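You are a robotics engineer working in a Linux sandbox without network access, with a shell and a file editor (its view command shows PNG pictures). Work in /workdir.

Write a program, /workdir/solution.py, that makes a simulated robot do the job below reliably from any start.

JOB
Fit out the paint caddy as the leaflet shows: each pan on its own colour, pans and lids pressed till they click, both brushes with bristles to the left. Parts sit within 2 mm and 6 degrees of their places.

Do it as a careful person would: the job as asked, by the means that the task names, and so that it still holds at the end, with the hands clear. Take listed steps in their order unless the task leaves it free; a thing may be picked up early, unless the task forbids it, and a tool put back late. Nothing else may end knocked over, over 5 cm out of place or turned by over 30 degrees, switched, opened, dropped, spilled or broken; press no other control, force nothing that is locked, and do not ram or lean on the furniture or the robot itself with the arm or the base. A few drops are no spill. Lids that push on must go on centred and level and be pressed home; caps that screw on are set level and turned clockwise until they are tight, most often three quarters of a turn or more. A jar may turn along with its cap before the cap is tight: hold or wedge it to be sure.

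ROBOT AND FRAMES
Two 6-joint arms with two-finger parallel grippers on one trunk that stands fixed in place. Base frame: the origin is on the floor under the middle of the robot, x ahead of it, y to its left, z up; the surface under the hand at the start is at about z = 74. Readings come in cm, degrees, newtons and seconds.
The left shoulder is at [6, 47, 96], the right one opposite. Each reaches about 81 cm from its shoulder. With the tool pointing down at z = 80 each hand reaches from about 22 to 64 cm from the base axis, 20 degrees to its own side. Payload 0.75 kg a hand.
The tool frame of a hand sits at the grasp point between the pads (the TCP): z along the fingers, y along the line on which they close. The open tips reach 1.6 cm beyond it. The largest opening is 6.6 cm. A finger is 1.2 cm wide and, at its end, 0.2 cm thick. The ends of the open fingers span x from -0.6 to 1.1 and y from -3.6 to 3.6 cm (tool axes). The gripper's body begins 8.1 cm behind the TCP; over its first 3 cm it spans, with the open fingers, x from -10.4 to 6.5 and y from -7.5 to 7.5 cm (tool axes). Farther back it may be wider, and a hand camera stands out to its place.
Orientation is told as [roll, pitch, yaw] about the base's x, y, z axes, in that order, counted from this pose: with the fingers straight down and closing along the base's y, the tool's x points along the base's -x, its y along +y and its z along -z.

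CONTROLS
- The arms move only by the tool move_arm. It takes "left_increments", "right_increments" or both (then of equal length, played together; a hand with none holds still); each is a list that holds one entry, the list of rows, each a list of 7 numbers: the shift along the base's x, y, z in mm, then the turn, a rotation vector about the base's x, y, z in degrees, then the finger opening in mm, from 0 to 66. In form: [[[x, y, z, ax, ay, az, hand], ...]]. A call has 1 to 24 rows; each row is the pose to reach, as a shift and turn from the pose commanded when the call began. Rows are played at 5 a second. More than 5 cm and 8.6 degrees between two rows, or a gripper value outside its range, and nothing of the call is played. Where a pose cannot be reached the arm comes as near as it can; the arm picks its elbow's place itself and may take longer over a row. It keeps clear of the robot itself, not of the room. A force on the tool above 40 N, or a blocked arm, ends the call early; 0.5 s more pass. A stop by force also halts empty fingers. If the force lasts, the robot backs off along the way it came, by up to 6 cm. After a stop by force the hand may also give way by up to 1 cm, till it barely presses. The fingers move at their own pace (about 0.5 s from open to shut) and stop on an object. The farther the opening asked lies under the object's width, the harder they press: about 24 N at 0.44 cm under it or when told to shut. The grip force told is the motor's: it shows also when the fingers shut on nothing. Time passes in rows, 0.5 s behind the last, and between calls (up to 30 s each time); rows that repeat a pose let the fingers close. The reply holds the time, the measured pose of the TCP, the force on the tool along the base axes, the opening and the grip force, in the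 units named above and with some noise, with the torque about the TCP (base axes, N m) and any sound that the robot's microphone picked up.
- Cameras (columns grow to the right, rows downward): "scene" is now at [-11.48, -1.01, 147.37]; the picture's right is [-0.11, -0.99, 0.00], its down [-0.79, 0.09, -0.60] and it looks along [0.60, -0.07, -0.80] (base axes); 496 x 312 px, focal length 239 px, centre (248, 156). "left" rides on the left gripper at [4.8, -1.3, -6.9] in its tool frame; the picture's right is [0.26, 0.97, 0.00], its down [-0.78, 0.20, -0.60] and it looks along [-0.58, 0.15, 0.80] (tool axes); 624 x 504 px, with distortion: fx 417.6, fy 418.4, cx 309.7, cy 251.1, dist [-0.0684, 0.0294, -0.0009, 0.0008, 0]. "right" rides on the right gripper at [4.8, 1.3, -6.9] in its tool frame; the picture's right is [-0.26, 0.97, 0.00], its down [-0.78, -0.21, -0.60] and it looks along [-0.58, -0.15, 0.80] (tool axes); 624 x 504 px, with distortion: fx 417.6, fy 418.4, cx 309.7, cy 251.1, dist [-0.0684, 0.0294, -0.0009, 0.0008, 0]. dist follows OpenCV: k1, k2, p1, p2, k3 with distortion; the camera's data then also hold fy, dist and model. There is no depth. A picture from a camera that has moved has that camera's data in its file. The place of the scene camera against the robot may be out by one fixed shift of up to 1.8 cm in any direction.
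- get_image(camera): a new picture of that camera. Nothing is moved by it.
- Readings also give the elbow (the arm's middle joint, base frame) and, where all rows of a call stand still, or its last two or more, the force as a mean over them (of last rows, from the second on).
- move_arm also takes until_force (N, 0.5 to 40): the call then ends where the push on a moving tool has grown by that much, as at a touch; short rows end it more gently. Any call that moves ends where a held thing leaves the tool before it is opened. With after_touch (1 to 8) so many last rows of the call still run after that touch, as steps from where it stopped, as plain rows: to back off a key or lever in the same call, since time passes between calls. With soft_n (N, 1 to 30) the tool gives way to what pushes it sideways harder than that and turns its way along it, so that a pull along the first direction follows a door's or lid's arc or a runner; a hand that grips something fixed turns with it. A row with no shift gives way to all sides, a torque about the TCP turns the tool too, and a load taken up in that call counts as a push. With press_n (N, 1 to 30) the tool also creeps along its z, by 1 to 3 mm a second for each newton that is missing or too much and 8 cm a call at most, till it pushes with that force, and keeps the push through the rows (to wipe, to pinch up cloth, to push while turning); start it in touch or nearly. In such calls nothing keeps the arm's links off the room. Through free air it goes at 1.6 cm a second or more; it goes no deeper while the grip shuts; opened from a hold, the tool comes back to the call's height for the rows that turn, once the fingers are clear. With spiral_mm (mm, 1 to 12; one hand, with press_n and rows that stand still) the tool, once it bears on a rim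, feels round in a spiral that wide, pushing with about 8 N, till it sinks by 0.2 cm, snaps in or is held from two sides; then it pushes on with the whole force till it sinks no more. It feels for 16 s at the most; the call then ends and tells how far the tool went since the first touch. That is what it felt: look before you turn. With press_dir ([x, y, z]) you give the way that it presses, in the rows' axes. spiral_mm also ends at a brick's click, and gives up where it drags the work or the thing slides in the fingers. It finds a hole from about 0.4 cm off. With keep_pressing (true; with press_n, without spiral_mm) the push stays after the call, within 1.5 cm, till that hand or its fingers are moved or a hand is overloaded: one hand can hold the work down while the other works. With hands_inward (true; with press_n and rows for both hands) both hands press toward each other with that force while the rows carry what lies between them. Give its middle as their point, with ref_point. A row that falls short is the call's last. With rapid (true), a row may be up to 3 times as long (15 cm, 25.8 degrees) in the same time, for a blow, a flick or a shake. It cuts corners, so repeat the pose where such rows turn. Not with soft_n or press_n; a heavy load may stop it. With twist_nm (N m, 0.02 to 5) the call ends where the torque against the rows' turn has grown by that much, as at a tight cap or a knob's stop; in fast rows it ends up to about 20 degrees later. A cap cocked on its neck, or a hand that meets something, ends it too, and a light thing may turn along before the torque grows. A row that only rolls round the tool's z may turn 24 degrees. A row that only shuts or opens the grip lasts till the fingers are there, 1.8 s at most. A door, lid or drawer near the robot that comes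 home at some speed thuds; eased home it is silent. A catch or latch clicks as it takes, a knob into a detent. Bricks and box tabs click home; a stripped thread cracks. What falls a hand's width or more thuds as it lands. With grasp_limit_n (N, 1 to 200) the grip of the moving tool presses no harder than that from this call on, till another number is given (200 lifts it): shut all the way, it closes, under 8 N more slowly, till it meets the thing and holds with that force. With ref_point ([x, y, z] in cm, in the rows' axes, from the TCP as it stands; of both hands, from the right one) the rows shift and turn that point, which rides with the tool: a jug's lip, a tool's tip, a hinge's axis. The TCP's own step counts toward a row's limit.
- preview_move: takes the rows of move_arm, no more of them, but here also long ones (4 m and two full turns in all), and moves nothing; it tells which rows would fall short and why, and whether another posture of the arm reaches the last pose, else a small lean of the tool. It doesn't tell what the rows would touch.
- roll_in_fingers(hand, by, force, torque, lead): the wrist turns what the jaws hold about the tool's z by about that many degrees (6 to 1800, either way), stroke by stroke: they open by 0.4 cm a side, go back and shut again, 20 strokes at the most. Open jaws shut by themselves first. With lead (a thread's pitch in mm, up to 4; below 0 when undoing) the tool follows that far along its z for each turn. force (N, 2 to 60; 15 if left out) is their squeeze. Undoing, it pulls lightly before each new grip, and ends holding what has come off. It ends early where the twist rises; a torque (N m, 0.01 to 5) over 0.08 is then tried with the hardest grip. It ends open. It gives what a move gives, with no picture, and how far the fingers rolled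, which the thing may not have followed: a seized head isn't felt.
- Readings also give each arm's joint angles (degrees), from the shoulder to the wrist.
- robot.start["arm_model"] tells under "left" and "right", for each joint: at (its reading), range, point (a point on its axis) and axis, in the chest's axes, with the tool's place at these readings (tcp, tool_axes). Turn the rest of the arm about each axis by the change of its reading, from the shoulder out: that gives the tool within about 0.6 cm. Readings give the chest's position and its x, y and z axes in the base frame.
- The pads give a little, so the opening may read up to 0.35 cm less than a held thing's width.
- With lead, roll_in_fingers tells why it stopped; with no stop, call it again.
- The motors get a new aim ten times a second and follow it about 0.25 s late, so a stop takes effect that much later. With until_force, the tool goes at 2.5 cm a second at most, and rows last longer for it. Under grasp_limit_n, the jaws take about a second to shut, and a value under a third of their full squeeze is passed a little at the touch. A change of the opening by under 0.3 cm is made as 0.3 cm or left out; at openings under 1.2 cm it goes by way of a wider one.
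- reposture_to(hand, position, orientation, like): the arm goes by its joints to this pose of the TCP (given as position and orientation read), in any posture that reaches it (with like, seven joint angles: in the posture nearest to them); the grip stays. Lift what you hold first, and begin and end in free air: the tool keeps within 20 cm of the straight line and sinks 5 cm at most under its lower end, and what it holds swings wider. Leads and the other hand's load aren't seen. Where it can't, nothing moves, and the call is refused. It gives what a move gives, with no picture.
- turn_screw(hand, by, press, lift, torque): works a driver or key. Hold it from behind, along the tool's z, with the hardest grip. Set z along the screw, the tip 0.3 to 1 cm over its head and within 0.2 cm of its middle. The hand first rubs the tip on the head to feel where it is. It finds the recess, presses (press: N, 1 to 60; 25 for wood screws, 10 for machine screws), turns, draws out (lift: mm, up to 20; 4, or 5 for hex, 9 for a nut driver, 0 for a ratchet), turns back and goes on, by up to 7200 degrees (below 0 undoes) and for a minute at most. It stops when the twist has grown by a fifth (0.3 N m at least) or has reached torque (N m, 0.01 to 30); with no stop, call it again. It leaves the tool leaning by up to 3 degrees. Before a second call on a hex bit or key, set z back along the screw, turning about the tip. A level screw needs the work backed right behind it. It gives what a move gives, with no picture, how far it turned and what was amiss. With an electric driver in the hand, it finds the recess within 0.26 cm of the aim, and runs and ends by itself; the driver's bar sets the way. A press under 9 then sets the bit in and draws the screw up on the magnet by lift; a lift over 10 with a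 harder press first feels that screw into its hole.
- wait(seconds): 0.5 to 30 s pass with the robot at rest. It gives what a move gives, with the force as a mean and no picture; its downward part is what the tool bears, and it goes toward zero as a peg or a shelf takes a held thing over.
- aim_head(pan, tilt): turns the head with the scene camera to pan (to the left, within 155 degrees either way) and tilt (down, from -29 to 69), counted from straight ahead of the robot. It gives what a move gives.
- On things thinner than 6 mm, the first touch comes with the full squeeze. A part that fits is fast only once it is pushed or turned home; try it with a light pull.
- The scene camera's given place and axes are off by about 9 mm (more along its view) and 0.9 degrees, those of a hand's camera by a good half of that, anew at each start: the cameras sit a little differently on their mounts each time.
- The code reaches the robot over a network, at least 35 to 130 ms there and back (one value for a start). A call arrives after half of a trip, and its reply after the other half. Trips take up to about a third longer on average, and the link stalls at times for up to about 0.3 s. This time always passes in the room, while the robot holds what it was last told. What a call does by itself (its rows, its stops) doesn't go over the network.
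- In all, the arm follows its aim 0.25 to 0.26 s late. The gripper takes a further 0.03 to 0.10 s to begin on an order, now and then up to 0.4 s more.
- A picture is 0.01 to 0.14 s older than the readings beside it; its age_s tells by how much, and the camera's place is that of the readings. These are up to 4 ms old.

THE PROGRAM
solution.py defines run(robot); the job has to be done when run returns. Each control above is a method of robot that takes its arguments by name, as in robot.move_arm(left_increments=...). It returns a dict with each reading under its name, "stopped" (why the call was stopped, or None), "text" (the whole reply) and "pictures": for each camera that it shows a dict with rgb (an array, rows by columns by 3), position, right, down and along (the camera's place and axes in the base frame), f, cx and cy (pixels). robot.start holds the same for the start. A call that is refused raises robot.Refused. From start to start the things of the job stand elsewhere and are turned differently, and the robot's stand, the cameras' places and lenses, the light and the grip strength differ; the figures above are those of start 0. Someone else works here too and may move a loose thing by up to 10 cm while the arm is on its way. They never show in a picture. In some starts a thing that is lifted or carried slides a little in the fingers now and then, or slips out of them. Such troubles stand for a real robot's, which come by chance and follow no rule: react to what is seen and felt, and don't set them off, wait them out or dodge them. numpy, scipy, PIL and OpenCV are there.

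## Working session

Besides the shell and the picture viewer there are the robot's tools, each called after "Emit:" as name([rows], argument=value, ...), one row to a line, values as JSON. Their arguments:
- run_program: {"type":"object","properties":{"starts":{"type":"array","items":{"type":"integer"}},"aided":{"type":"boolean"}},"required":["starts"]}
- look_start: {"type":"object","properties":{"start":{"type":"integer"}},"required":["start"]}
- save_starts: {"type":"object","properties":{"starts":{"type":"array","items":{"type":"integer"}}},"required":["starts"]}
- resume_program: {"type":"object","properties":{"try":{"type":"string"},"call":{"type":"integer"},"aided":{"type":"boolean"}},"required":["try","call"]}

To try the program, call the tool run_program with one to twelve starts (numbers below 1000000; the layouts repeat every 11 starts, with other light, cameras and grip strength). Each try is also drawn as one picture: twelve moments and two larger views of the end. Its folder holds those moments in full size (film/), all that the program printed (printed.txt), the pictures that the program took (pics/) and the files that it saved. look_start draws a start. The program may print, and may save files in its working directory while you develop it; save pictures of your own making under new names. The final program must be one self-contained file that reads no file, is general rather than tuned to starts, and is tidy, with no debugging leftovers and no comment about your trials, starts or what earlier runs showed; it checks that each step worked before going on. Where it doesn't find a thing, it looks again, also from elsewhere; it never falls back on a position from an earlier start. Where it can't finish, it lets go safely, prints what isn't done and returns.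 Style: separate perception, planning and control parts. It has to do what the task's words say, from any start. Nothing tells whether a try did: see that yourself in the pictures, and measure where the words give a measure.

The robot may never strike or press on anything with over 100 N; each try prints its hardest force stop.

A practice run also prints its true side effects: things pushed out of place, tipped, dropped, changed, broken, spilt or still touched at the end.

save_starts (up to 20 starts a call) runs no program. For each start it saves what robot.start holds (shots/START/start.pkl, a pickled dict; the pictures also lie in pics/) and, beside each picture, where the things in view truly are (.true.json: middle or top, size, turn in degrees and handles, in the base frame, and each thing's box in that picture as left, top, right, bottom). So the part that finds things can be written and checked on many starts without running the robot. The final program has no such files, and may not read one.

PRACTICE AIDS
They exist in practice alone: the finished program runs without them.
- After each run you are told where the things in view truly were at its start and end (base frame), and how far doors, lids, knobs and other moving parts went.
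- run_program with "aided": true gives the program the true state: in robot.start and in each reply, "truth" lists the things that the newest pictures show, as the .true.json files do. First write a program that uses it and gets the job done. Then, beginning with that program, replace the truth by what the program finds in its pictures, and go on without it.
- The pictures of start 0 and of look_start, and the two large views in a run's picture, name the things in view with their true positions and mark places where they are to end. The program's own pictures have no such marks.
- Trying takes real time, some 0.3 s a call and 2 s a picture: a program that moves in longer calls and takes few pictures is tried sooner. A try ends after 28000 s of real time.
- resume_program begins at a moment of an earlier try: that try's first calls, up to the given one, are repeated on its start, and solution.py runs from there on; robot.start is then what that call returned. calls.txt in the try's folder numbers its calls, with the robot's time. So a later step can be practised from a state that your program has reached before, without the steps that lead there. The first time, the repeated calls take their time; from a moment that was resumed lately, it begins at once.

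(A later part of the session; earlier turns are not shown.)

```bash
cd /workdir && cat src/f_arm.py src/g_views.py
```

```text
# ======================================================================================
# Control: the arms
# ======================================================================================

JOINTS = [0, 1, 3, 4, 5, 6]
BASE, SHOULDER, ELBOW, SWIVEL, PITCH, ROLL = range(6)
PLAY = np.array([0.1, 0.73, 0.35, 0.07, 0.12, 0.1])     # how far friction lets each joint trail its command
STIFFNESS = np.array([2.4, 2.4, 2.4, 1.1, 1.1, 1.1])    # N m for a degree
UNBORNE = (4.0, (-0.7, 0, -13.0), 0.47)                 # the hand's weight that sags, where it acts; the upper arm's sag
MARGINS = np.array([5, 1, 5, 8, 5, 8])                  # kept to the joints' ends
WRIST_TO_TOOL = 20.0
ROWS_PER_CALL = 24
WIDE_OPEN = 6.6


class Trouble(Exception):
    """A step could not be done."""


def downward(pushes):
    return np.outer(pushes, (0, 0, -1, 0, 0, 0))


class Chain:
    """An arm's six joints: from their angles to the tool's pose and back."""

    def __init__(self, start, side):
        model = start["arm_model"][side]
        chest = pose(start["chest position"], np.array(start["chest axes"]).T)
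        self.zero = np.array(model["at"])[JOINTS]
        self.limits = np.array(model["range"])[JOINTS]
        self.points = carry(chest, np.array(model["point"])[JOINTS])
        self.axes = unit(np.array(model["axis"])[JOINTS] @ chest[:3, :3].T)
        self.tool = chest @ pose(model["tcp"], np.array(model["tool_axes"]).T)
        self.tool[:3, :3] = Rotation.from_matrix(self.tool[:3, :3]).as_matrix()
        self.shoulder = self.points[1]

    def links(self, angles):
        turns = turn(self.axes * (angles - self.zero)[:, None])
        links = [np.eye(4)]
        for rotation, point in zip(turns, self.points):
            links.append(links[-1] @ pose(point - rotation @ point, rotation))
        return np.array(links)

    def forward(self, angles):
        return self.links(angles)[-1] @ self.tool

    def motion(self, angles, point=(0, 0, 0)):
        """The tool's pose, and the shift of a point of it and its turn for a degree of each joint."""
        links = self.links(angles)
        tool = links[-1] @ self.tool
        axes = np.einsum("nij,nj->ni", links[:-1, :3, :3], self.axes)
        points = np.einsum("nij,nj->ni", links[:-1, :3, :3], self.points) + links[:-1, :3, 3]
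        return tool, np.c_[np.cross(axes, carry(tool, point) - points) * np.pi / 180, axes].T

    def flex(self, angles, force, torque=(0, 0, 0), point=(0, 0, 0)):
        """How far the commands must lie beyond the joints for a point of the tool to push like this."""
        jacobian = self.motion(angles, point)[1]
        return (jacobian[:3].T @ force * 1.8 / np.pi + jacobian[3:].T @ torque) / STIFFNESS

    def sag(self, angles):
        weight, point, upper_arm = UNBORNE
        sag = self.flex(angles, -weight * UP, point=point)
        sag[SHOULDER] += upper_arm * np.sin(np.radians(angles[SHOULDER]))
        return sag

    def solve(self, goal, seed):
        """The angles nearest to the seed that give this pose, or None."""
        angles = np.array(seed, float)
        for _ in range(50):
            tool, jacobian = self.motion(angles)
            miss = gap(tool, goal)
            if np.abs(miss).max() < 1e-4:
                return angles
            step = np.linalg.solve(jacobian.T @ jacobian + 1e-5 * np.eye(6), jacobian.T @ miss)
            angles += step * min(1.0, 25 / np.abs(step).max())
        return None

    def posture(self, goal):
        """The angles, elbow up and clear of the joints' ends, for a pose with the fingers pointing downward."""
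        wrist = goal[:3, 3] - WRIST_TO_TOOL * goal[:3, 2] - self.shoulder
        if not 18 < np.linalg.norm(wrist) < 59.9:
            return None
        bearing = np.degrees(np.arctan2(wrist[1], wrist[0]))
        way = np.sign(self.axes[0, 2])
        roll = wrapped(bearing - yaw_of(goal[:3, :3] @ TOOL_DOWN))
        angles = self.solve(goal, [way * bearing, 30, 80, 0, 70, way * roll])
        if angles is None:
            return None
        angles = wrapped(angles)
        inside = (angles > self.limits[:, 0] + MARGINS) & (angles < self.limits[:, 1] - MARGINS)
        return angles if inside.all() and angles[ELBOW] > 22 and angles[PITCH] > 8 else None


class Arm:
    """Moves one arm and takes its camera's pictures. Poses are true ones, as far as the arm is calibrated."""

    def __init__(self, robot, side):
        self.robot, self.side = robot, side
        self.chain = Chain(robot.start, side)
        self.take_reading(robot.start)
        self.command = self.read_angles - self.chain.sag(self.read_angles)
        self.offsets = np.zeros(6)      # true angles less those read
        self.way = np.zeros(6)          # the way each joint last went
        self.opening = WIDE_OPEN
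        self.sounds = ""
        picture = robot.start["pictures"][side]
        self.white = table_colour(picture["rgb"])
        self.read_mount = inverse(self.chain.forward(self.read_angles)) @ camera_pose(picture)
        self.mount = self.read_mount
        self.finger_margin = 22

    def take_reading(self, reply):
        self.reply = reply
        rotation = Rotation.from_euler("xyz", reply[self.side + "_orientation"], degrees=True).as_matrix() @ TOOL_DOWN
        rough = np.array(reply[self.side + "_joint angles"])[JOINTS]
        exact = self.chain.solve(pose(reply[self.side + "_position"], rotation), rough)
        self.read_angles = rough if exact is None else exact
        self.width = reply[self.side + "_grip_width"]

    @property
    def angles(self):
        return self.read_angles + self.offsets

    @property
    def pose(self):
        return self.chain.forward(self.angles)

    def reaches(self, goal):
        return self.chain.posture(goal) is not None

    def look(self):
        picture = self.robot.get_image(camera=self.side)["pictures"][self.side]
        view = View(picture, self.white)
        angles = self.chain.solve(view.pose @ inverse(self.read_mount), self.read_angles)
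        view.read_angles = self.read_angles if angles is None else angles
        view.tool = self.chain.forward(view.read_angles + self.offsets)
        view.pose = view.tool @ self.mount
        for hull in finger_hulls(self.width):
            view.blank(carry(view.tool, hull), self.finger_margin)
        return view

    def play(self, commands):
        """Sends these joint commands as the rows of one call."""
        origin = self.chain.forward(self.command)
        steps = [gap(origin, self.chain.forward(command)) for command in commands]
        rows = [[float(v) for v in (*step[:3] * 10, *step[3:], self.opening * 10)] for step in steps]
        self.take_reading(self.robot.move_arm(**{self.side + "_increments": [rows]}))
        self.command = commands[-1]
        self.sounds += self.reply["text"]
        if self.reply["stopped"] or "out of reach" in self.reply["text"]:
            self.command = self.read_angles - self.chain.sag(self.read_angles)
        if self.reply["stopped"]:
            raise Trouble(f"the {self.side} arm was {self.reply['stopped']}")

    def follow(self, path, opening=None, loads=None, point=(0, 0, 0)):
        """Goes through these joint angles; the loads are the force and torque that a point of the tool is to put on its work.

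        Each command leads its joint by the play that friction takes up, and by what the joint gives under the load.
        """
        self.opening = self.opening if opening is None else opening
        commands, anchor = [], self.angles
        for angles, load in zip(path, np.zeros((len(path), 6)) if loads is None else loads):
            turned = np.abs(angles - anchor) > 0.2 * PLAY
            self.way = np.where(turned, np.sign(angles - anchor), self.way)
            anchor = np.where(turned, angles, anchor)
            give = self.chain.flex(angles, load[:3], load[3:], point)
            if load[2]:
                self.way = np.where((np.abs(give) > 2 * PLAY) | (np.arange(6) == SHOULDER), np.sign(give), self.way)
            commands.append(angles - self.offsets - self.chain.sag(angles) + self.way * PLAY + give)
        commands = self.in_steps(commands)
        for part in np.array_split(commands, int(np.ceil(len(commands) / ROWS_PER_CALL))):
            self.play(part)

    def in_steps(self, commands):
        """The commands, with more put between those that lie farther apart than a row may."""
        out = [self.command]
        for command in commands:
            step = gap(self.chain.forward(out[-1]), self.chain.forward(command))
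            size = max(np.linalg.norm(step[:3]) / 4.8, np.linalg.norm(step[3:]) / 8.3)
            out += list(np.linspace(out[-1], command, 2 if size < 1 else int(1.3 * size) + 2)[1:])
        return np.array(out[1:])

    def path_to(self, goal, angles, stride):
        """Joint angles along a straight line to the goal, eased at both ends, with the tool turning as its joints allow."""
        start, last = self.chain.forward(angles), self.chain.posture(goal)
        if last is None:
            raise Trouble(f"the {self.side} arm cannot reach {goal[:3, 3].round(1)}")
        tools = [self.chain.forward(a) for a in np.linspace(angles, last, 7)]
        turning = max(np.linalg.norm(gap(a, b)[3:]) for a, b in zip(tools, tools[1:])) * 6
        rows = max(np.linalg.norm(gap(start, goal)[:3]) / stride, turning / 7.5, np.abs(last - angles)[:3].max() / 7)
        steps = np.r_[0.5, np.ones(int(rows)), 0.5] if rows > 0.5 else np.ones(1)
        path = []
        for share in np.cumsum(steps) / steps.sum():
            plain = angles + (last - angles) * share
            tool = self.chain.forward(plain)
            line = start[:3, 3] + (goal[:3, 3] - start[:3, 3]) * share
            outward = np.linalg.norm((line - self.chain.shoulder)[:2]) > 24
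            exact = self.chain.solve(pose(line if outward else np.r_[tool[:2, 3], line[2]], tool[:3, :3]), plain)
            path.append(plain if exact is None or np.abs(exact - plain).max() > 60 else exact)
        return path

    def path_through(self, goals, stride=4.2):
        path = [self.angles]
        for goal in goals:
            path += self.path_to(goal, path[-1], stride)
        return path[1:]

    def move(self, *goals, stride=4.2, opening=None):
        """Goes through free air along straight lines, so many cm in each row."""
        path = self.path_through(goals, stride)
        self.follow(path + path[-1:], opening)
        if np.linalg.norm(gap(self.pose, goals[-1]) / (1, 1, 1, 4, 4, 4)) > 3:
            raise Trouble(f"the {self.side} arm did not get to {goals[-1][:3, 3].round(1)}")
        self.learn(path[-1])

    def learn(self, aim, share=0.6):
        """Rows count from the pose last commanded, which is not told: what a free move misses by shows where that lies."""
        self.command = self.command + share * (self.angles - aim)

    def settle(self, goal, within):
        """Corrects what a move has left."""
        for _ in range(3):
            if np.linalg.norm(gap(self.pose, goal)[:3]) > within:
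                self.move(goal)

    def glide(self, goals, point, pushes=None):
        """Small steps that bring a point of the tool to where the goals have it, and the tool to their yaw.

        The elbow rests and the shoulder alone sets the height, so that a light push on the work lasts through them.
        """
        joints = [BASE, SHOULDER, PITCH, ROLL]
        tool, jacobian = self.chain.motion(self.angles, point)
        path = np.tile(self.angles, (len(goals), 1))
        for angles, goal in zip(path, goals):
            miss = np.r_[carry(goal, point) - carry(tool, point), gap(tool, goal)[5]]
            angles[joints] += np.linalg.solve(jacobian[[0, 1, 2, 5]][:, joints], miss)
        self.way[[ELBOW, SWIVEL]] = 0
        self.follow(path, None, None if pushes is None else downward(pushes), point)
        if pushes is None:
            self.learn(path[-1], 0.5)

    def set_opening(self, opening):
        self.opening = opening
        self.play([self.command])


# ======================================================================================
# Planning: where to look from
# ======================================================================================

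VIEW_Z = 84.0
OPEN_HAND = hand_points(WIDE_OPEN)
BETWEEN_TIPS = np.array([0.4, 0.0, 1.6])
WORK_AREA = np.array([(18.0, -62.0), (77.0, 64.0)])


def bearing_from(arm, point):
    return np.degrees(np.arctan2(*(np.asarray(point)[:2] - arm.chain.shoulder[:2])[::-1]))


def parking_pose(arm):
    return hand_pose(arm.chain.shoulder + (25, 0.1 * arm.chain.shoulder[1], 4), 0)


def view_pose(arm, target, distance, swing=0.0, lean=(0, 0)):
    """The tool's pose for seeing the target between the fingertips.

    Swing turns the tool from the way out from its shoulder; lean tips the fingers to the left and outward.
    """
    bearing = bearing_from(arm, target)
    tool = hand_pose((0, 0, 0), bearing + swing, turn([0, 0, bearing]) @ [lean[0], -lean[1], 0])
    eye = arm.mount[:3, 3]
    return shifted(tool, target - carry(tool, eye + distance * unit(BETWEEN_TIPS - eye)))


def in_free_air(arm, world, tool):
    """Whether the hand keeps above the things, off the robot's platform and short of the leaflet."""
    return (tool[2, 3] >= VIEW_Z and 23 <= tool[0, 3] <= 62 and arm.reaches(tool)
            and world.off_fixtures(carry(tool, OPEN_HAND)).min() > 3)


def inspection_pose(arm, world, target, distance, rng):
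    """A pose that shows the target from about this far, or from farther if it must; a new one each time."""
    for loosening in np.linspace(0, 1, 150):
        tool = view_pose(arm, target, distance + 25 * loosening ** 2, rng.uniform(-60, 60), (0, rng.uniform(-12, 8 + 25 * loosening)))
        if in_free_air(arm, world, tool):
            return tool
    return None


def calibration_poses(arm, world, count, rng):
    """Poses that show the caddy from postures as unlike each other as may be."""
    poses, features = [], []
    for _ in range(500):
        target = carry(world.caddy, (rng.uniform(-11, 3), rng.uniform(-1, 5), 0))
        tool = view_pose(arm, target, rng.uniform(17, 36), rng.uniform(-125, 125), (rng.uniform(-18, 18), rng.uniform(-12, 32)))
        if len(poses) < 60 and tool[2, 3] < 100 and in_free_air(arm, world, tool):
            poses.append(tool)
            features.append(arm.chain.posture(tool) / [40, 30, 30, 14, 16, 45])
    features = np.array(features)
    chosen = [int(np.abs(features[:, ROLL]).argmin())]
    while len(chosen) < min(count, len(poses)):
        chosen.append(int(np.linalg.norm(features[:, None] - features[chosen], axis=2).min(1).argmax()))
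    return [poses[k] for k in sorted(chosen, key=lambda k: features[k, ROLL])]


def well_seen(view, points):
    """Which points of the table a view shows, with room round them, from near and steeply enough."""
    sight = view.eye - points
    distance = np.linalg.norm(sight, axis=1)
    seen = (distance < 56) & (sight[:, 2] > 0.62 * distance)
    for offset in heading(np.arange(4) * 90.0) * 2.5:
        seen &= view.shows(view.project(points + offset))
    return seen


def survey_poses(arm, world, sample_view, points, rng):
    """A few poses whose pictures together show the points, as far as the arm can show them."""
    poses, cover = [], []
    for _ in range(700):
        target = points[rng.integers(len(points))]
        tool = view_pose(arm, target, rng.uniform(38, 48), rng.normal(0, 50), (0, rng.uniform(-20, 15)))
        if len(poses) < 200 and in_free_air(arm, world, tool):
            poses.append(tool)
            cover.append(well_seen(sample_view.seen_from(tool @ arm.mount), points))
    chosen, unseen = [], np.ones(len(points), bool)
    while poses:
        gains = (np.array(cover) & unseen).sum(1)
        if gains.max() < max(1, 0.006 * len(points)):
            break
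        chosen.append(poses[gains.argmax()])
        unseen &= ~cover[gains.argmax()]
    return shortest_tour(arm, chosen)


def shortest_tour(arm, poses):
    left, tour, angles = [(arm.chain.posture(tool), tool) for tool in poses], [], arm.angles
    while left:
        angles, tool = left.pop(int(np.argmin([np.abs((other - angles) * [2, 2, 1, 1, 1, 1]).max() for other, _ in left])))
        tour.append(tool)
    return tour


def table_points(low, high, spacing=3.0):
    xs, ys = np.meshgrid(np.arange(low[0], high[0] + 0.1, spacing), np.arange(low[1], high[1] + 0.1, spacing))
    return np.c_[xs.ravel(), ys.ravel(), np.full(xs.size, TABLE_Z + 1)]
```

```bash
cd /workdir && cat src/h_plan.py
```

```text
# ======================================================================================
# Planning: grips, free spots and the caddy's way
# ======================================================================================

TIP = np.array([0.3, 0.0, 1.6])         # the middle between the fingertips
TIP_HEIGHT = {"cup": 1.3, "lid": 0.3}   # above a part's underside; 0.7 for the rest
HOVER = 8.0
LEANS = (0, 8, 15, 21, 26, 30, 34, 38, 41, 44)
HOME = (33.7, 2.2, -90.0)               # where the left arm reaches all slots, and the right one the wells and clips
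CADDY_FRICTION = 9.0                    # N
FRICTION_RADIUS = 12.0
PLATFORM = np.array([(-30.0, -70.0, 60.0), (17.0, 70.0, 84.0)])


def box_distance(points, frame, box):
    local = carry(inverse(frame), points)
    return np.linalg.norm(np.maximum(np.maximum(box[0] - local, local - box[1]), 0), axis=-1)


def part_distance(points, part):
    if part.kind == "brush":
        return box_distance(points, part.pose, np.array([(-7.5, -2.6, -2.0), (7.5, 2.6, 0.6)]))
    if part.kind not in ROUND:
        return box_distance(points, part.pose, body_of(part.kind))
    radius, height, _ = ROUND[part.kind]
    local = points - part.place
    return np.hypot(np.maximum(np.hypot(local[..., 0], local[..., 1]) - radius, 0), np.maximum(local[..., 2] - height, 0))


class World:
    """What the pictures have shown: the caddy, the leaflet, the loose parts and the places that are filled."""

    def __init__(self):
        self.caddy = self.leaflet = None
        self.parts, self.filled = [], []

    def note(self, found):
        for part in found:
            old = [other for other in self.parts if other.overlaps(part)]
            if not any(other.distance < 0.7 * part.distance and np.linalg.norm(other.place - part.place) < 1 for other in old):
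                self.parts = [other for other in self.parts if other not in old] + [part]

    def forget(self, part):
        self.parts = [other for other in self.parts if other is not part]

    def off_fixtures(self, points):
        """How far the points lie from the robot's platform and from the leaflet."""
        distance = box_distance(points, np.eye(4), PLATFORM)
        if self.leaflet is not None:
            width, height, lean = LEAFLET
            sheet = np.array([(0, -width / 2, 0), (height, width / 2, height)])
            distance = np.minimum(distance, box_distance(points, self.leaflet @ pose(rotation=turn([0, lean, 0])), sheet) - 1)
        return distance

    def off_things(self, points, but=()):
        """How far the points lie from all that stands on the table, the caddy left out."""
        middle = points.mean(0)
        span = np.linalg.norm(points - middle, axis=1).max() + 15
        near = [part for part in self.parts if part not in but and np.linalg.norm(part.place - middle) < span]
        return np.min([self.off_fixtures(points)] + [part_distance(points, part) for part in near], axis=0)

    def clearance(self, points, but=()):
        board = np.array([(*-BOARD, -BOARD_THICK), (*BOARD, 0)])
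        boxes = [board, np.array([(-9.2, -8.7, 0), (-1.8, -3.6, CLIP_TOP)])] + [place.box for place in self.filled]
        return min(self.off_things(points, but).min(), *(box_distance(points, self.caddy, box).min() for box in boxes))

    def skyline(self):
        return max([TABLE_Z + ROUND["cup"][1]] + [CADDY_Z + place.box[1, 2] for place in self.filled])


@dataclass
class Grip:
    """A way to take a part: the tool's pose, the part's pose in the tool's frame and its width between the fingers."""
    arm: Arm
    tool: np.ndarray
    held: np.ndarray
    width: float
    cost: float = 0.0
    skew: float = 0.0
    margin: float = 1.6

    @property
    def opening(self):
        return min(self.width + self.margin, WIDE_OPEN)

    def backed(self, distance):
        return self.tool @ pose((0, 0, -distance))


def leaning(frame, tip, pitch, roll=0.0):
    """The tool with its tips at this point of a frame, facing along its x and leaning forward and to the left."""
    return frame @ pose(tip, turn([roll, 0, 0]) @ turn([0, -pitch, 0]) @ TOOL_DOWN) @ pose(-TIP)


def stretch(arm, tool):
    """How far the wrist lies from the shoulder."""
    return np.linalg.norm(tool[:3, 3] - WRIST_TO_TOOL * tool[:3, 2] - arm.chain.shoulder)


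def strain(arm, tool):
    """A cost for a pose that stretches the arm, twists its wrist or turns the hand far from how it is."""
    yaw = yaw_of(tool[:3, :3] @ TOOL_DOWN)
    return (max(stretch(arm, tool) - 55, 0) ** 2 / 8 + (wrapped(yaw - bearing_from(arm, tool[:3, 3])) / 100) ** 4
            + abs(wrapped(yaw - yaw_of(arm.pose[:3, :3] @ TOOL_DOWN))) / 400)


def standing_grips(arm, part, final):
    """Grips on a part that stands on the table. A final one suits putting it in; the rest only moving it."""
    if part.kind in ROUND:
        ways = [(bearing_from(arm, part.place) + swing, 0, 2 * ROUND[part.kind][0]) for swing in range(-150, 151, 15)]
    else:
        ways = [(yaw_of(part.pose) + 90 * quarter + skew, skew, 2 * PAN[1 - quarter % 2])
                for quarter in range(0, 4, 1 + final) for skew in ((0,) if final else (0, -8, 8, -15, 15, -21, 21))]
    for yaw, skew, width in ways:
        frame = flat_pose(*part.place[:2], TABLE_Z, yaw)
        for pitch in (0,) if final else (*LEANS, -10, -20):
            sine = np.sin(np.radians(pitch))
            tool = leaning(frame, (0.3 * sine, 0, max(TIP_HEIGHT.get(part.kind, 0.7), 0.25 + 0.55 * abs(sine))), pitch)
            turned = flat_pose(0, 0, 0, 0 if part.kind in ROUND or width > 3 else 90)
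            yield Grip(arm, tool, inverse(tool) @ frame @ turned, width, (pitch / 20) ** 2 + abs(skew) / 8, abs(skew))


def brush_grips(arm, part):
    frame = flat_pose(*part.place, yaw_of(part.pose))
    for pitch in LEANS[1:-3]:
        for roll in LEANS:
            for side in (1, -1):
                tool = leaning(frame, (-0.2, 0, 0), pitch, side * roll) @ pose((0, 0, 0.45))
                held = inverse(tool) @ frame @ pose(rotation=turn([side * roll, 0, 0]))
                yield Grip(arm, tool, held, 1.1, (pitch / 20) ** 2 + (roll / 22) ** 2, margin=1.6 - roll / 80)


def best_grip(arms, part, world, final):
    """The easiest grip for which an arm has reach and room, or None."""
    if part.kind == "brush":
        grips = [grip for arm in arms for grip in brush_grips(arm, part)]
    else:
        grips = [grip for arm in arms for grip in standing_grips(arm, part, final)]
    but = [other for other in world.parts if other is part or other.kind == part.kind == "brush"]
    rated = [(grip.cost + strain(grip.arm, grip.tool), k) for k, grip in enumerate(grips) if stretch(grip.arm, grip.tool) < 59.6]
    best = (np.inf, None)
    for cost, k in sorted(rated):
        if cost >= best[0]:
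            break
        grip = grips[k]
        points = hand_points(grip.opening)
        room = min(world.clearance(carry(grip.backed(back), points), but) for back in (0, 1.5, 4, HOVER))
        room = min(room, carry(grip.tool, points[points[:, 2] < -3])[:, 2].min() - TABLE_Z - 0.5)
        cost += 3 * max(1.2 - room, 0) ** 2
        angles = grip.arm.chain.posture(grip.tool) if room > 0.2 else None
        if angles is not None and grip.arm.reaches(grip.backed(HOVER)):
            best = min(best, (cost + max(angles[SHOULDER] - 66, 0) ** 2 / 4, grip), key=lambda item: item[0])
    return best[1]


def route(arm, world, goal, points):
    """Stops on the way to a goal that keep these points of the hand and its load over the things and off the fixtures."""
    ends = [arm.pose, goal]
    rises = [max(world.skyline() + 1.0 - carry(end, points)[:, 2].min(), 0) for end in ends]
    first, last = (shifted(end, rise * UP) for end, rise in zip(ends, rises))
    before, after = [first] * int(rises[0] > 0.3), [last] * int(rises[1] > 0.3) + [goal]
    needed = min(2.0, *(world.off_fixtures(carry(end, points)).min() - 0.2 for end in ends))
    path = arm.path_through(before + after)
    middle = arm.chain.forward(path[len(path) // 2])
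    detours = [shifted(middle, shift) for shift in ((-7, 0, 2), (7, 0, 5), (-14, 0, 5), (12, 0, 10))]
    options = []
    for stops in [before + after] + [before + [detour] + after for detour in detours if arm.reaches(detour)]:
        room = min(world.off_fixtures(carry(arm.chain.forward(angles), points)).min() for angles in arm.path_through(stops))
        if room >= needed:
            return stops
        options.append((room, stops))
    return max(options, key=lambda option: option[0])[1]


def caddy_way(caddy):
    """Poses, a small step apart, that draw the caddy in to where it has room, turn it, and draw it home."""
    start = np.r_[caddy[:2, 3], yaw_of(caddy)]
    end = np.r_[HOME[:2], start[2] + wrapped(HOME[2] - start[2])]
    spread = np.abs(heading(np.linspace(start[2], end[2], 30))[:, :2]) @ BOARD
    pivot = (max(HOME[0], PLATFORM[1, 0] + 2.0 + spread.max()), HOME[1])
    stops = [start, np.r_[pivot, start[2]], np.r_[pivot, end[2]], end]
    steps = [step for a, b in zip(stops, stops[1:])
             for step in np.linspace(a, b, int(np.linalg.norm((b - a) / (1, 1, 3.5))) + 2)[1:]]
    return [flat_pose(x, y, CADDY_Z, yaw) for x, y, yaw in steps]


def is_home(caddy, slack=1.0):
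    return np.linalg.norm(caddy[:2, 3] - HOME[:2]) < 1.2 * slack and abs(wrapped(yaw_of(caddy) - HOME[2])) < 4 * slack


def off_way(way, points):
    return np.min([off_caddy(step, points) for step in way], axis=0)


def parts_in_way(world):
    """The loose parts that the caddy would sweep up, or that would lie hard against it at home."""
    way = caddy_way(world.caddy)
    return [part for part in world.parts if part.kind != "brush"
            and (off_way(way, part.place) < min(3.6, off_caddy(world.caddy, part.place) - 0.3) or off_caddy(way[-1], part.place) < 4.2)]


def free_spot(grip, part, final_arm, world, way):
    """The tool's pose for setting a gripped part down where it has room and the final arm reaches it well, or None."""
    points = table_points((27, -57), (57, 59), 1.5)
    reach = np.linalg.norm((points - final_arm.chain.shoulder)[:, :2], axis=1)
    room = np.minimum(world.off_things(points, [part]), off_way(way, points) - 1)
    cost = np.linalg.norm(points - part.place, axis=1) / 15 + np.maximum(5.5 - room, 0) + np.maximum(reach - 52, 0) / 3
    hand = hand_points(grip.opening)
    for k in np.argsort(np.where((room > 3.8) & (reach > 31) & (reach < 58), cost, np.inf))[:60]:
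        if not (room[k] > 3.8 and 31 < reach[k] < 58):
            break
        for swing in (0, -30, 30):
            yaw = bearing_from(grip.arm, points[k]) + swing - yaw_of(grip.tool[:3, :3] @ TOOL_DOWN)
            tool = flat_pose(*points[k, :2], 0, yaw) @ shifted(grip.tool, -part.place * (1, 1, 0))
            if (stretch(grip.arm, tool) < 59 and world.clearance(carry(tool, hand), [part]) > 1
                    and grip.arm.reaches(tool) and grip.arm.reaches(shifted(tool, 5 * UP))):
                return tool
    return None


def pinches():
    """Tool poses, in the caddy's frame, with the fingertips in two slots that have a third between them; and their cost."""
    for colour in COLOURS[1:5] + COLOURS[7:11]:
        for yaw in (90, -90):
            for pitch in (0, 10, 20, 30):
                depth = RECESS - 0.5 * np.sin(np.radians(pitch))
                yield leaning(flat_pose(*SLOTS[colour], 0, yaw), (0, 0, -depth), pitch), pitch / 10 + np.linalg.norm(SLOTS[colour]) / 2


def drag_path(arm, world, pinch, way):
    """The arm's joint angles for as much of the way as it can follow with this pinch."""
    path, hand = [], hand_points(6.0)
    for step in way:
        angles = arm.chain.posture(step @ pinch) if stretch(arm, step @ pinch) < 59.2 else None
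        if angles is None or (path and np.abs(angles - path[-1]).max() > 30) or world.off_things(carry(step @ pinch, hand)).min() < 0.5:
            break
        path.append(angles)
    return path


def best_drag(arms, world):
    """The arm and the pinch that take the caddy farthest along its way in one go."""
    way = [world.caddy] + caddy_way(world.caddy)
    rated = []
    for arm in arms:
        for pinch, cost in pinches():
            steps = next((k for k, step in enumerate(way) if stretch(arm, step @ pinch) > 59.2), len(way))
            rated.append((cost - steps, steps, arm, pinch))
    best = (np.inf, None)
    for bound, most, arm, pinch in sorted(rated, key=lambda item: item[0]):
        if bound >= best[0]:
            break
        path = drag_path(arm, world, pinch, way)
        if len(path) > 2 and arm.reaches(world.caddy @ pinch @ pose((0, 0, -HOVER))):
            cost = bound + most - len(path) + max(abs(path[-1][ROLL]) - 120, 0) / 15
            best = min(best, (cost, (arm, pinch)), key=lambda item: item[0])
    return best[1]


def drag_loads(way, count):
    """The force and torque that friction on the table asks for at each step of the way."""
    steps = np.array([gap(a, b) for a, b in zip(way, way[1:count])])
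    slides = unit(np.c_[steps[:, :2], np.radians(steps[:, 5]) * FRICTION_RADIUS]) * CADDY_FRICTION
    loads = np.zeros((count, 6))
    loads[1:, [0, 1, 5]] = slides * (1, 1, FRICTION_RADIUS / 100)
    return loads
```

```bash
cd /workdir && cat src/i_hand.py src/j_job.py
```

```text
# ======================================================================================
# Control: what a hand does with the things
# ======================================================================================

PINCH_WIDTH = 3.72
PINCH_OPENING = 5.6
PRYING = 0.038                          # how far each degree that the caddy lags the hand's turn opens the fingers
INSET = 0.25                            # how far inside its recess a part's low side comes down
TILT = np.array([5.0, 3.5])
LIGHT_PUSH = 2.0
GENTLE_PUSHES = (5.0, 9.0, 13.0)
FIRM_PUSHES = (9.0, 12.0, 15.0)
CORNERS = [(1, 1), (-1, -1), (1, -1), (-1, 1)]
SIDEWAYS = [(1, 0), (-1, 0), (0, 1), (0, -1)]


class Hand:
    """One arm at work. While it holds a part, kind tells which, and held is its pose in the tool's frame."""

    def __init__(self, arm, world):
        self.arm, self.world = arm, world
        self.kind = self.held = self.width = None

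    def travel(self, goal, opening=None):
        points = hand_points(self.arm.opening if opening is None else opening)
        if self.kind:
            points = np.r_[points, carry(self.held, hull_of(self.kind))]
        self.arm.move(*route(self.arm, self.world, goal, points), opening=opening)

    def take(self, grip, kind):
        """Goes down from the hover pose and grips the part."""
        arm = self.arm
        arm.move(grip.backed(4), grip.backed(body_of(kind)[1, 2] + 0.3), stride=2.5, opening=grip.opening)
        arm.move(grip.tool, stride=0.8)
        arm.settle(grip.tool, 0.15)
        offset = (inverse(arm.pose) @ grip.tool)[:3, 3] * (1, 0, 1)
        arm.set_opening(max(grip.width - 1.0, 0))
        if not -0.35 < arm.width - grip.width < 0.35 + grip.skew / 30:
            self.let_go(grip.opening)
            raise Trouble(f"the fingers did not close on the {kind}")
        self.kind, self.held, self.width = kind, shifted(grip.held, offset), arm.width

    def let_go(self, opening):
        """Opens the fingers and draws them straight back."""
        self.kind = None
        self.arm.set_opening(opening)
        tool = self.arm.pose
        self.arm.move(tool @ pose((0, 0, -2.5)), tool @ pose((0, 0, -HOVER)), stride=2.5)

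    def set_down(self, tool, opening):
        """Sets the part on the table with the tool at about this pose. Gives the part."""
        sunk = shifted(tool, (TABLE_Z - 0.1 - (tool @ self.held)[2, 3]) * UP)
        self.travel(shifted(sunk, UP))
        self.arm.move(sunk, stride=0.4)
        standing = self.arm.pose @ self.held
        part = Part(self.kind, flat_pose(*standing[:2, 3], TABLE_Z, yaw_of(standing)), distance=SIGHT_RANGE)
        self.let_go(opening)
        return part

    def sight(self):
        """Looks again for the caddy, which may have moved far."""
        view = self.arm.look()
        fit = sight_caddy(view, self.world.caddy) or sight_caddy(view, search_caddy(view)[0])
        if fit is None:
            raise Trouble("the caddy does not show")
        self.world.caddy = levelled(fit.pose)

    def drag(self, pinch):
        """Pinches the caddy between two slots and draws it as far toward home as the arm can."""
        arm, world = self.arm, self.world
        grip = world.caddy @ pinch
        arm.move(shifted(grip, 1.2 * UP), stride=2.5, opening=PINCH_OPENING)
        arm.settle(shifted(grip, 1.2 * UP), 0.25)
        arm.move(shifted(grip, -0.2 * UP), stride=0.5)
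        arm.set_opening(PINCH_WIDTH - 1.0)
        square, width = inverse(world.caddy) @ arm.pose, arm.width
        pinch, tips = square, carry(square, TIP)
        try:
            if abs(width - PINCH_WIDTH) > 0.4:
                raise Trouble("the fingers did not close on the caddy")
            for _ in range(4):
                way = [world.caddy] + caddy_way(world.caddy)
                path = drag_path(arm, world, pinch, way)
                if len(path) < 3 or is_home(world.caddy, 0.6) or not width - 0.2 < arm.width < PINCH_OPENING - 0.5:
                    break
                loads = drag_loads(way, len(path))
                arm.follow(path + path[-1:], None, np.r_[loads, loads[-1:]], inverse(pinch)[:3, 3])
                lag = np.sign(loads[:, 5].sum()) * max(arm.width - width, 0) / PRYING
                pinch = pose(tips, turn([0, 0, lag])) @ pose(-tips) @ square
                world.caddy = levelled(arm.pose @ inverse(pinch))
            arm.follow([arm.angles] * 2)
        finally:
            self.let_go(PINCH_OPENING)

    def watch(self, entered=None):
        """Takes a picture and brings the poses of the caddy and of the held part up to date, with a part in the place entered."""
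        view, filled = self.arm.look(), self.world.filled
        if self.kind:
            self.part_fit = fit = fit_held(view, self.kind, self.held, entered.buried if entered else -1.0)
            if fit.share > 0.45:
                self.held = fit.pose
            view.blank(carry(view.tool @ self.held, hull_of(self.kind)))
        elif entered:
            filled = filled + [entered]
        self.caddy_fit = fit = track_caddy(view, self.world.caddy, filled)
        if fit.share < 0.45 or fit.count < 30:
            raise Trouble("the caddy is not where it was")
        self.world.caddy = fit.pose
        return view

    def mouth(self, place):
        """The held part's pose just as it enters its place."""
        return self.world.caddy @ place.pose @ pose(place.depth * UP)

    def tilted(self, place, corner, inset, height):
        """The tool's pose with the part tipped toward a corner, that corner lying inset and at a height over the mouth.

        A lid goes over what the other parts go into, so that its low side is set outward instead.
        """
        low = np.r_[corner * body_of(self.kind)[1, :2], 0]
        tilt = turn([-TILT[1] * corner[1], TILT[0] * corner[0], 0])
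        shift = corner * (inset if self.kind == "lid" else -inset)
        return self.mouth(place) @ pose(low + np.r_[shift, height], tilt) @ pose(-low) @ inverse(self.held)

    def corners(self, place):
        """The ways to tip the held part that the arm has reach for."""
        ways = np.array([(0, 0)] if self.kind == "brush" else SIDEWAYS if self.kind in ROUND else CORNERS, float)
        reach = [stretch(self.arm, self.tilted(place, way, 0, 1.3)) for way in ways]
        return [way for way, far in zip(ways, reach) if far <= max(58.0, min(reach))]

    def sunk(self, place):
        """How deep the held part lies in its place."""
        return -(inverse(self.mouth(place)) @ self.arm.pose @ self.held)[2, 3]

    def slide_in(self, place, corner):
        """Sets the tipped part's low corner into the recess and slides it against the wall, so that the rest drops in."""
        arm, point = self.arm, self.held[:3, 3]
        arm.move(self.tilted(place, corner, INSET, 0.5), stride=0.5)
        for _ in range(3):
            goal = self.tilted(place, corner, INSET, 0.35)
            if np.linalg.norm((carry(goal, point) - carry(arm.pose, point))[:2]) > 0.08:
                arm.glide([goal] * 2, point)
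        steps = [(INSET, 0.1, 0), (INSET, -0.15, 0.5), (INSET, -0.15, 1)]
        steps += [(inset, -0.2, 1) for inset in np.linspace(INSET, -0.25, 7)[1:]]
        steps += [(-0.25, -0.3, 1), (-0.1, -0.4, 1.5), (0, -0.4, 2), (0, -0.4, 1)]
        arm.glide([self.tilted(place, corner, inset, height) for inset, height, _ in steps], point,
                  [LIGHT_PUSH * share for _, _, share in steps])

    def press(self, place, push):
        """Sets the part level in its place, pushes it down and eases off. Tells whether it clicked."""
        arm = self.arm
        goal = arm.chain.solve(self.world.caddy @ place.pose @ inverse(self.held), arm.angles)
        pushes = np.r_[LIGHT_PUSH, np.arange(LIGHT_PUSH, push, 3.0), [push] * 3, push / 2, 1, 1]
        path = [arm.angles + (goal - arm.angles) * min(1.0, (row + 1) / 3) for row in range(len(pushes))]
        arm.follow(path, None, downward(pushes), self.held[:3, 3])
        return self.clicked()

    def clicked(self):
        return "snap" in self.arm.sounds or "click" in self.arm.sounds

    def enter(self, place, corner):
        """Tries to bring the part, which hovers over its place, all the way into it. Tells whether that worked."""
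        self.watch()
        self.arm.sounds = ""
        self.slide_in(place, corner)
        for push in FIRM_PUSHES if place.clicks else GENTLE_PUSHES:
            if self.press(place, push):
                return True
            self.watch(place)
            if self.sunk(place) < 0.22:
                break
            if not place.clicks and self.sunk(place) > place.depth - 0.2:
                return True
        return False

    def put_in(self, place):
        """Puts the held part into its place and, if it is one that clicks, presses it till it does."""
        corners = self.corners(place)
        for attempt in range(6):
            corner = corners[attempt % len(corners)]
            if attempt:
                self.arm.move(shifted(self.arm.pose, (self.sunk(place) + 1.3) * UP), self.tilted(place, corner, INSET, 1.3), stride=0.6)
            else:
                self.travel(self.tilted(place, corner, INSET, 1.3))
            if self.enter(place, corner):
                return
        raise Trouble(f"the {self.kind} does not go into its place")

    def sits(self, place):
        """Whether a picture shows a part in this place."""
        self.place_fit = fit = fit_placed(self.watch(place), self.world.caddy, place)
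        miss = gap(np.eye(4), fit.pose)
        return fit.share > 0.5 and np.linalg.norm(miss[:2]) < 0.2 and abs(miss[2]) < 0.3


def levelled(caddy):
    return flat_pose(*caddy[:2, 3], CADDY_Z, yaw_of(caddy))


# ======================================================================================
# The job
# ======================================================================================

SIDES = {"left": ((20, 0), (77, 63)), "right": ((20, -61), (77, 2))}


class Job:
    def __init__(self, robot):
        self.robot, self.world = robot, World()
        self.rng = np.random.default_rng(0)
        self.hands = {side: Hand(Arm(robot, side), self.world) for side in SIDES}
        self.sample_views = {}
        self.busy = None

    def use(self, side):
        """Gives one hand to work with, once the other is out of its way."""
        if self.busy not in (None, side):
            self.park(self.busy)
        self.busy = side
        return self.hands[side]

    def park(self, side):
        hand = self.hands[side]
        hand.travel(parking_pose(hand.arm), WIDE_OPEN)

    def overview(self):
        """Finds the caddy and the leaflet with the head's camera."""
        for hand in self.hands.values():
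            hand.arm.move(parking_pose(hand.arm))
        self.robot.aim_head(pan=0, tilt=55)
        picture = self.robot.get_image(camera="scene")["pictures"]["scene"]
        view = View(picture, table_colour(picture["rgb"]))
        self.world.caddy, self.world.leaflet = search_caddy(view)[0], find_leaflet(view)

    def calibrate_arms(self):
        """Shows the caddy to each hand's camera from several postures, and works out where the hands truly are."""
        world, sights = self.world, []
        rough = world.caddy
        for side in SIDES:
            hand, own, guess = self.use(side), [], None
            for tool in calibration_poses(hand.arm, world, 7, self.rng):
                hand.travel(tool)
                view = hand.arm.look()
                fit = sight_caddy(view, search_caddy(view)[0] if guess is None else guess)
                if fit:
                    own.append((hand.arm, view, fit))
                    guess, _ = calibrate([hand.arm], own, fit.pose if guess is None else guess)
            sights += own
            world.caddy, _ = calibrate([hand.arm for hand in self.hands.values()], sights, world.caddy)
            hand.arm.finger_margin = 6
            self.sample_views[side] = hand.arm.look()
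        if world.leaflet is not None:
            world.leaflet = shifted(world.leaflet, world.caddy[:3, 3] - rough[:3, 3])

    def survey(self, side, points):
        hand = self.use(side)
        for tool in survey_poses(hand.arm, self.world, self.sample_views[side], points, self.rng):
            hand.travel(tool, WIDE_OPEN)
            self.world.note(find_parts(hand.arm.look(), self.world.caddy))

    def inspect(self, point, distance=30.0):
        """Looks at a point of the table and round it. Gives the parts that show."""
        hand = self.use(self.busy if abs(point[1]) < 8 else "left" if point[1] > 0 else "right")
        tool = inspection_pose(hand.arm, self.world, point, distance, self.rng)
        if tool is None:
            return []
        hand.travel(tool, WIDE_OPEN)
        found = find_parts(hand.arm.look(), self.world.caddy, point, 20)
        self.world.note(found)
        return found

    def surplus(self, kind):
        """How many more loose parts of a kind are known than there are open places for."""
        return (sum(part.kind == kind for part in self.world.parts)
                - sum(place.kind == kind for place in PLACES if place not in self.world.filled))

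    def recheck_surplus(self):
        for part in sorted(self.world.parts, key=lambda part: part.share):
            if part in self.world.parts and self.surplus(part.kind) > 0:
                self.world.forget(part)
                self.inspect(part.place, 24)

    def take_stock(self, kinds):
        """Looks over the table till all parts of these kinds are known."""
        for attempt in range(4):
            self.recheck_surplus()
            lacking = {place.side for place in PLACES if place.kind in kinds and self.surplus(place.kind) < 0}
            for side in sorted(SIDES if lacking and attempt > 1 else lacking, key=lambda side: side != self.busy):
                self.survey(side, table_points(*SIDES[side]))

    def close_look(self, hand, part):
        """The part as the hovering hand sees it now, or None if it is not there."""
        world, view = self.world, hand.arm.look()
        found = find_parts(view, world.caddy, part.place, 12)
        world.forget(part)
        world.note(found)
        if not any(other.overlaps(part) for other in found):
            found = self.inspect(part.place, 22)
        return next((other for other in found if other.kind == part.kind and other in world.parts
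                     and np.linalg.norm(other.place - part.place) < 1.5), None)

    def pick(self, side, part, final):
        """Takes the part, unless a close look tells that it is elsewhere or cannot be taken so. Gives the grip and the part."""
        hand = self.use(side)
        hand.travel(best_grip([hand.arm], part, self.world, final).backed(HOVER), WIDE_OPEN)
        part = self.close_look(hand, part)
        grip = part and best_grip([hand.arm], part, self.world, final)
        if not grip:
            raise Trouble("a part is not where it was")
        if np.linalg.norm(gap(hand.arm.pose, grip.backed(HOVER)) / (1, 1, 1, 10, 10, 10)) > 2.5:
            self.use(side).travel(grip.backed(HOVER))
        hand.take(grip, part.kind)
        self.world.forget(part)
        return grip, part

    def move_aside(self, part, way):
        """Moves a part to where it is off the caddy's way and easy to take."""
        final = next(place.side for place in PLACES if place.kind == part.kind)
        for side in sorted(SIDES, key=lambda side: side != final):
            grip = best_grip([self.hands[side].arm], part, self.world, False)
            if grip and free_spot(grip, part, self.hands[final].arm, self.world, way) is not None:
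                grip, part = self.pick(side, part, False)
                spot = free_spot(grip, part, self.hands[final].arm, self.world, way)
                self.world.note([self.hands[side].set_down(grip.tool if spot is None else spot, grip.opening)])
                return
        raise Trouble(f"the {part.kind} is out of reach")

    def step_caddy(self):
        """Clears a part off the caddy's way, or draws the caddy along it."""
        world = self.world
        blocking = parts_in_way(world)
        if blocking:
            part = min(blocking, key=lambda part: np.linalg.norm(part.place - self.hands[self.busy].arm.chain.shoulder))
            return self.move_aside(part, caddy_way(world.caddy))
        drag = best_drag([hand.arm for hand in self.hands.values()], world)
        if drag is None:
            raise Trouble("the caddy is out of reach")
        arm, pinch = drag
        hand = self.use(arm.side)
        hand.travel(world.caddy @ pinch @ pose((0, 0, -HOVER)), WIDE_OPEN)
        hand.sight()
        try:
            hand.drag(pinch)
        finally:
            hand.sight()

    def bring_caddy_home(self):
        for _ in range(30):
            if is_home(self.world.caddy):
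                return
            try:
                self.step_caddy()
            except Trouble as trouble:
                print("Trying again:", trouble)

    def fetch(self, place):
        """Takes a part for this place with the grip that puts it in."""
        arm = self.hands[place.side].arm
        for _ in range(8):
            if not any(part.kind == place.kind for part in self.world.parts):
                self.take_stock([place.kind])
            parts = [part for part in self.world.parts if part.kind == place.kind]
            if not parts:
                break
            part = min(parts, key=lambda part: np.linalg.norm(part.place - arm.chain.shoulder))
            try:
                if best_grip([arm], part, self.world, True):
                    return self.pick(place.side, part, True)[0]
                self.move_aside(part, [self.world.caddy])
            except Trouble as trouble:
                print("Trying again:", trouble)
        raise Trouble(f"no {place.kind} could be taken")

    def unload(self, hand, grip):
        """Sets a part that is still in the hand back where it was taken."""
        if abs(hand.arm.width - hand.width) < 0.4:
            self.world.note([hand.set_down(grip.tool, grip.opening)])
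        else:
            hand.let_go(WIDE_OPEN)

    def fill(self, place):
        """Puts a part into its place and makes sure that it sits there."""
        grip = self.fetch(place)
        hand = self.hands[place.side]
        try:
            hand.put_in(place)
        except Trouble:
            self.unload(hand, grip)
            raise
        hand.let_go(hand.width + 1.0)
        if not hand.sits(place):
            raise Trouble(f"the {place.kind} does not sit in its place")
        self.world.filled.append(place)

    def prepare(self):
        self.overview()
        self.calibrate_arms()
        self.take_stock([place.kind for place in PLACES])
        self.bring_caddy_home()
```

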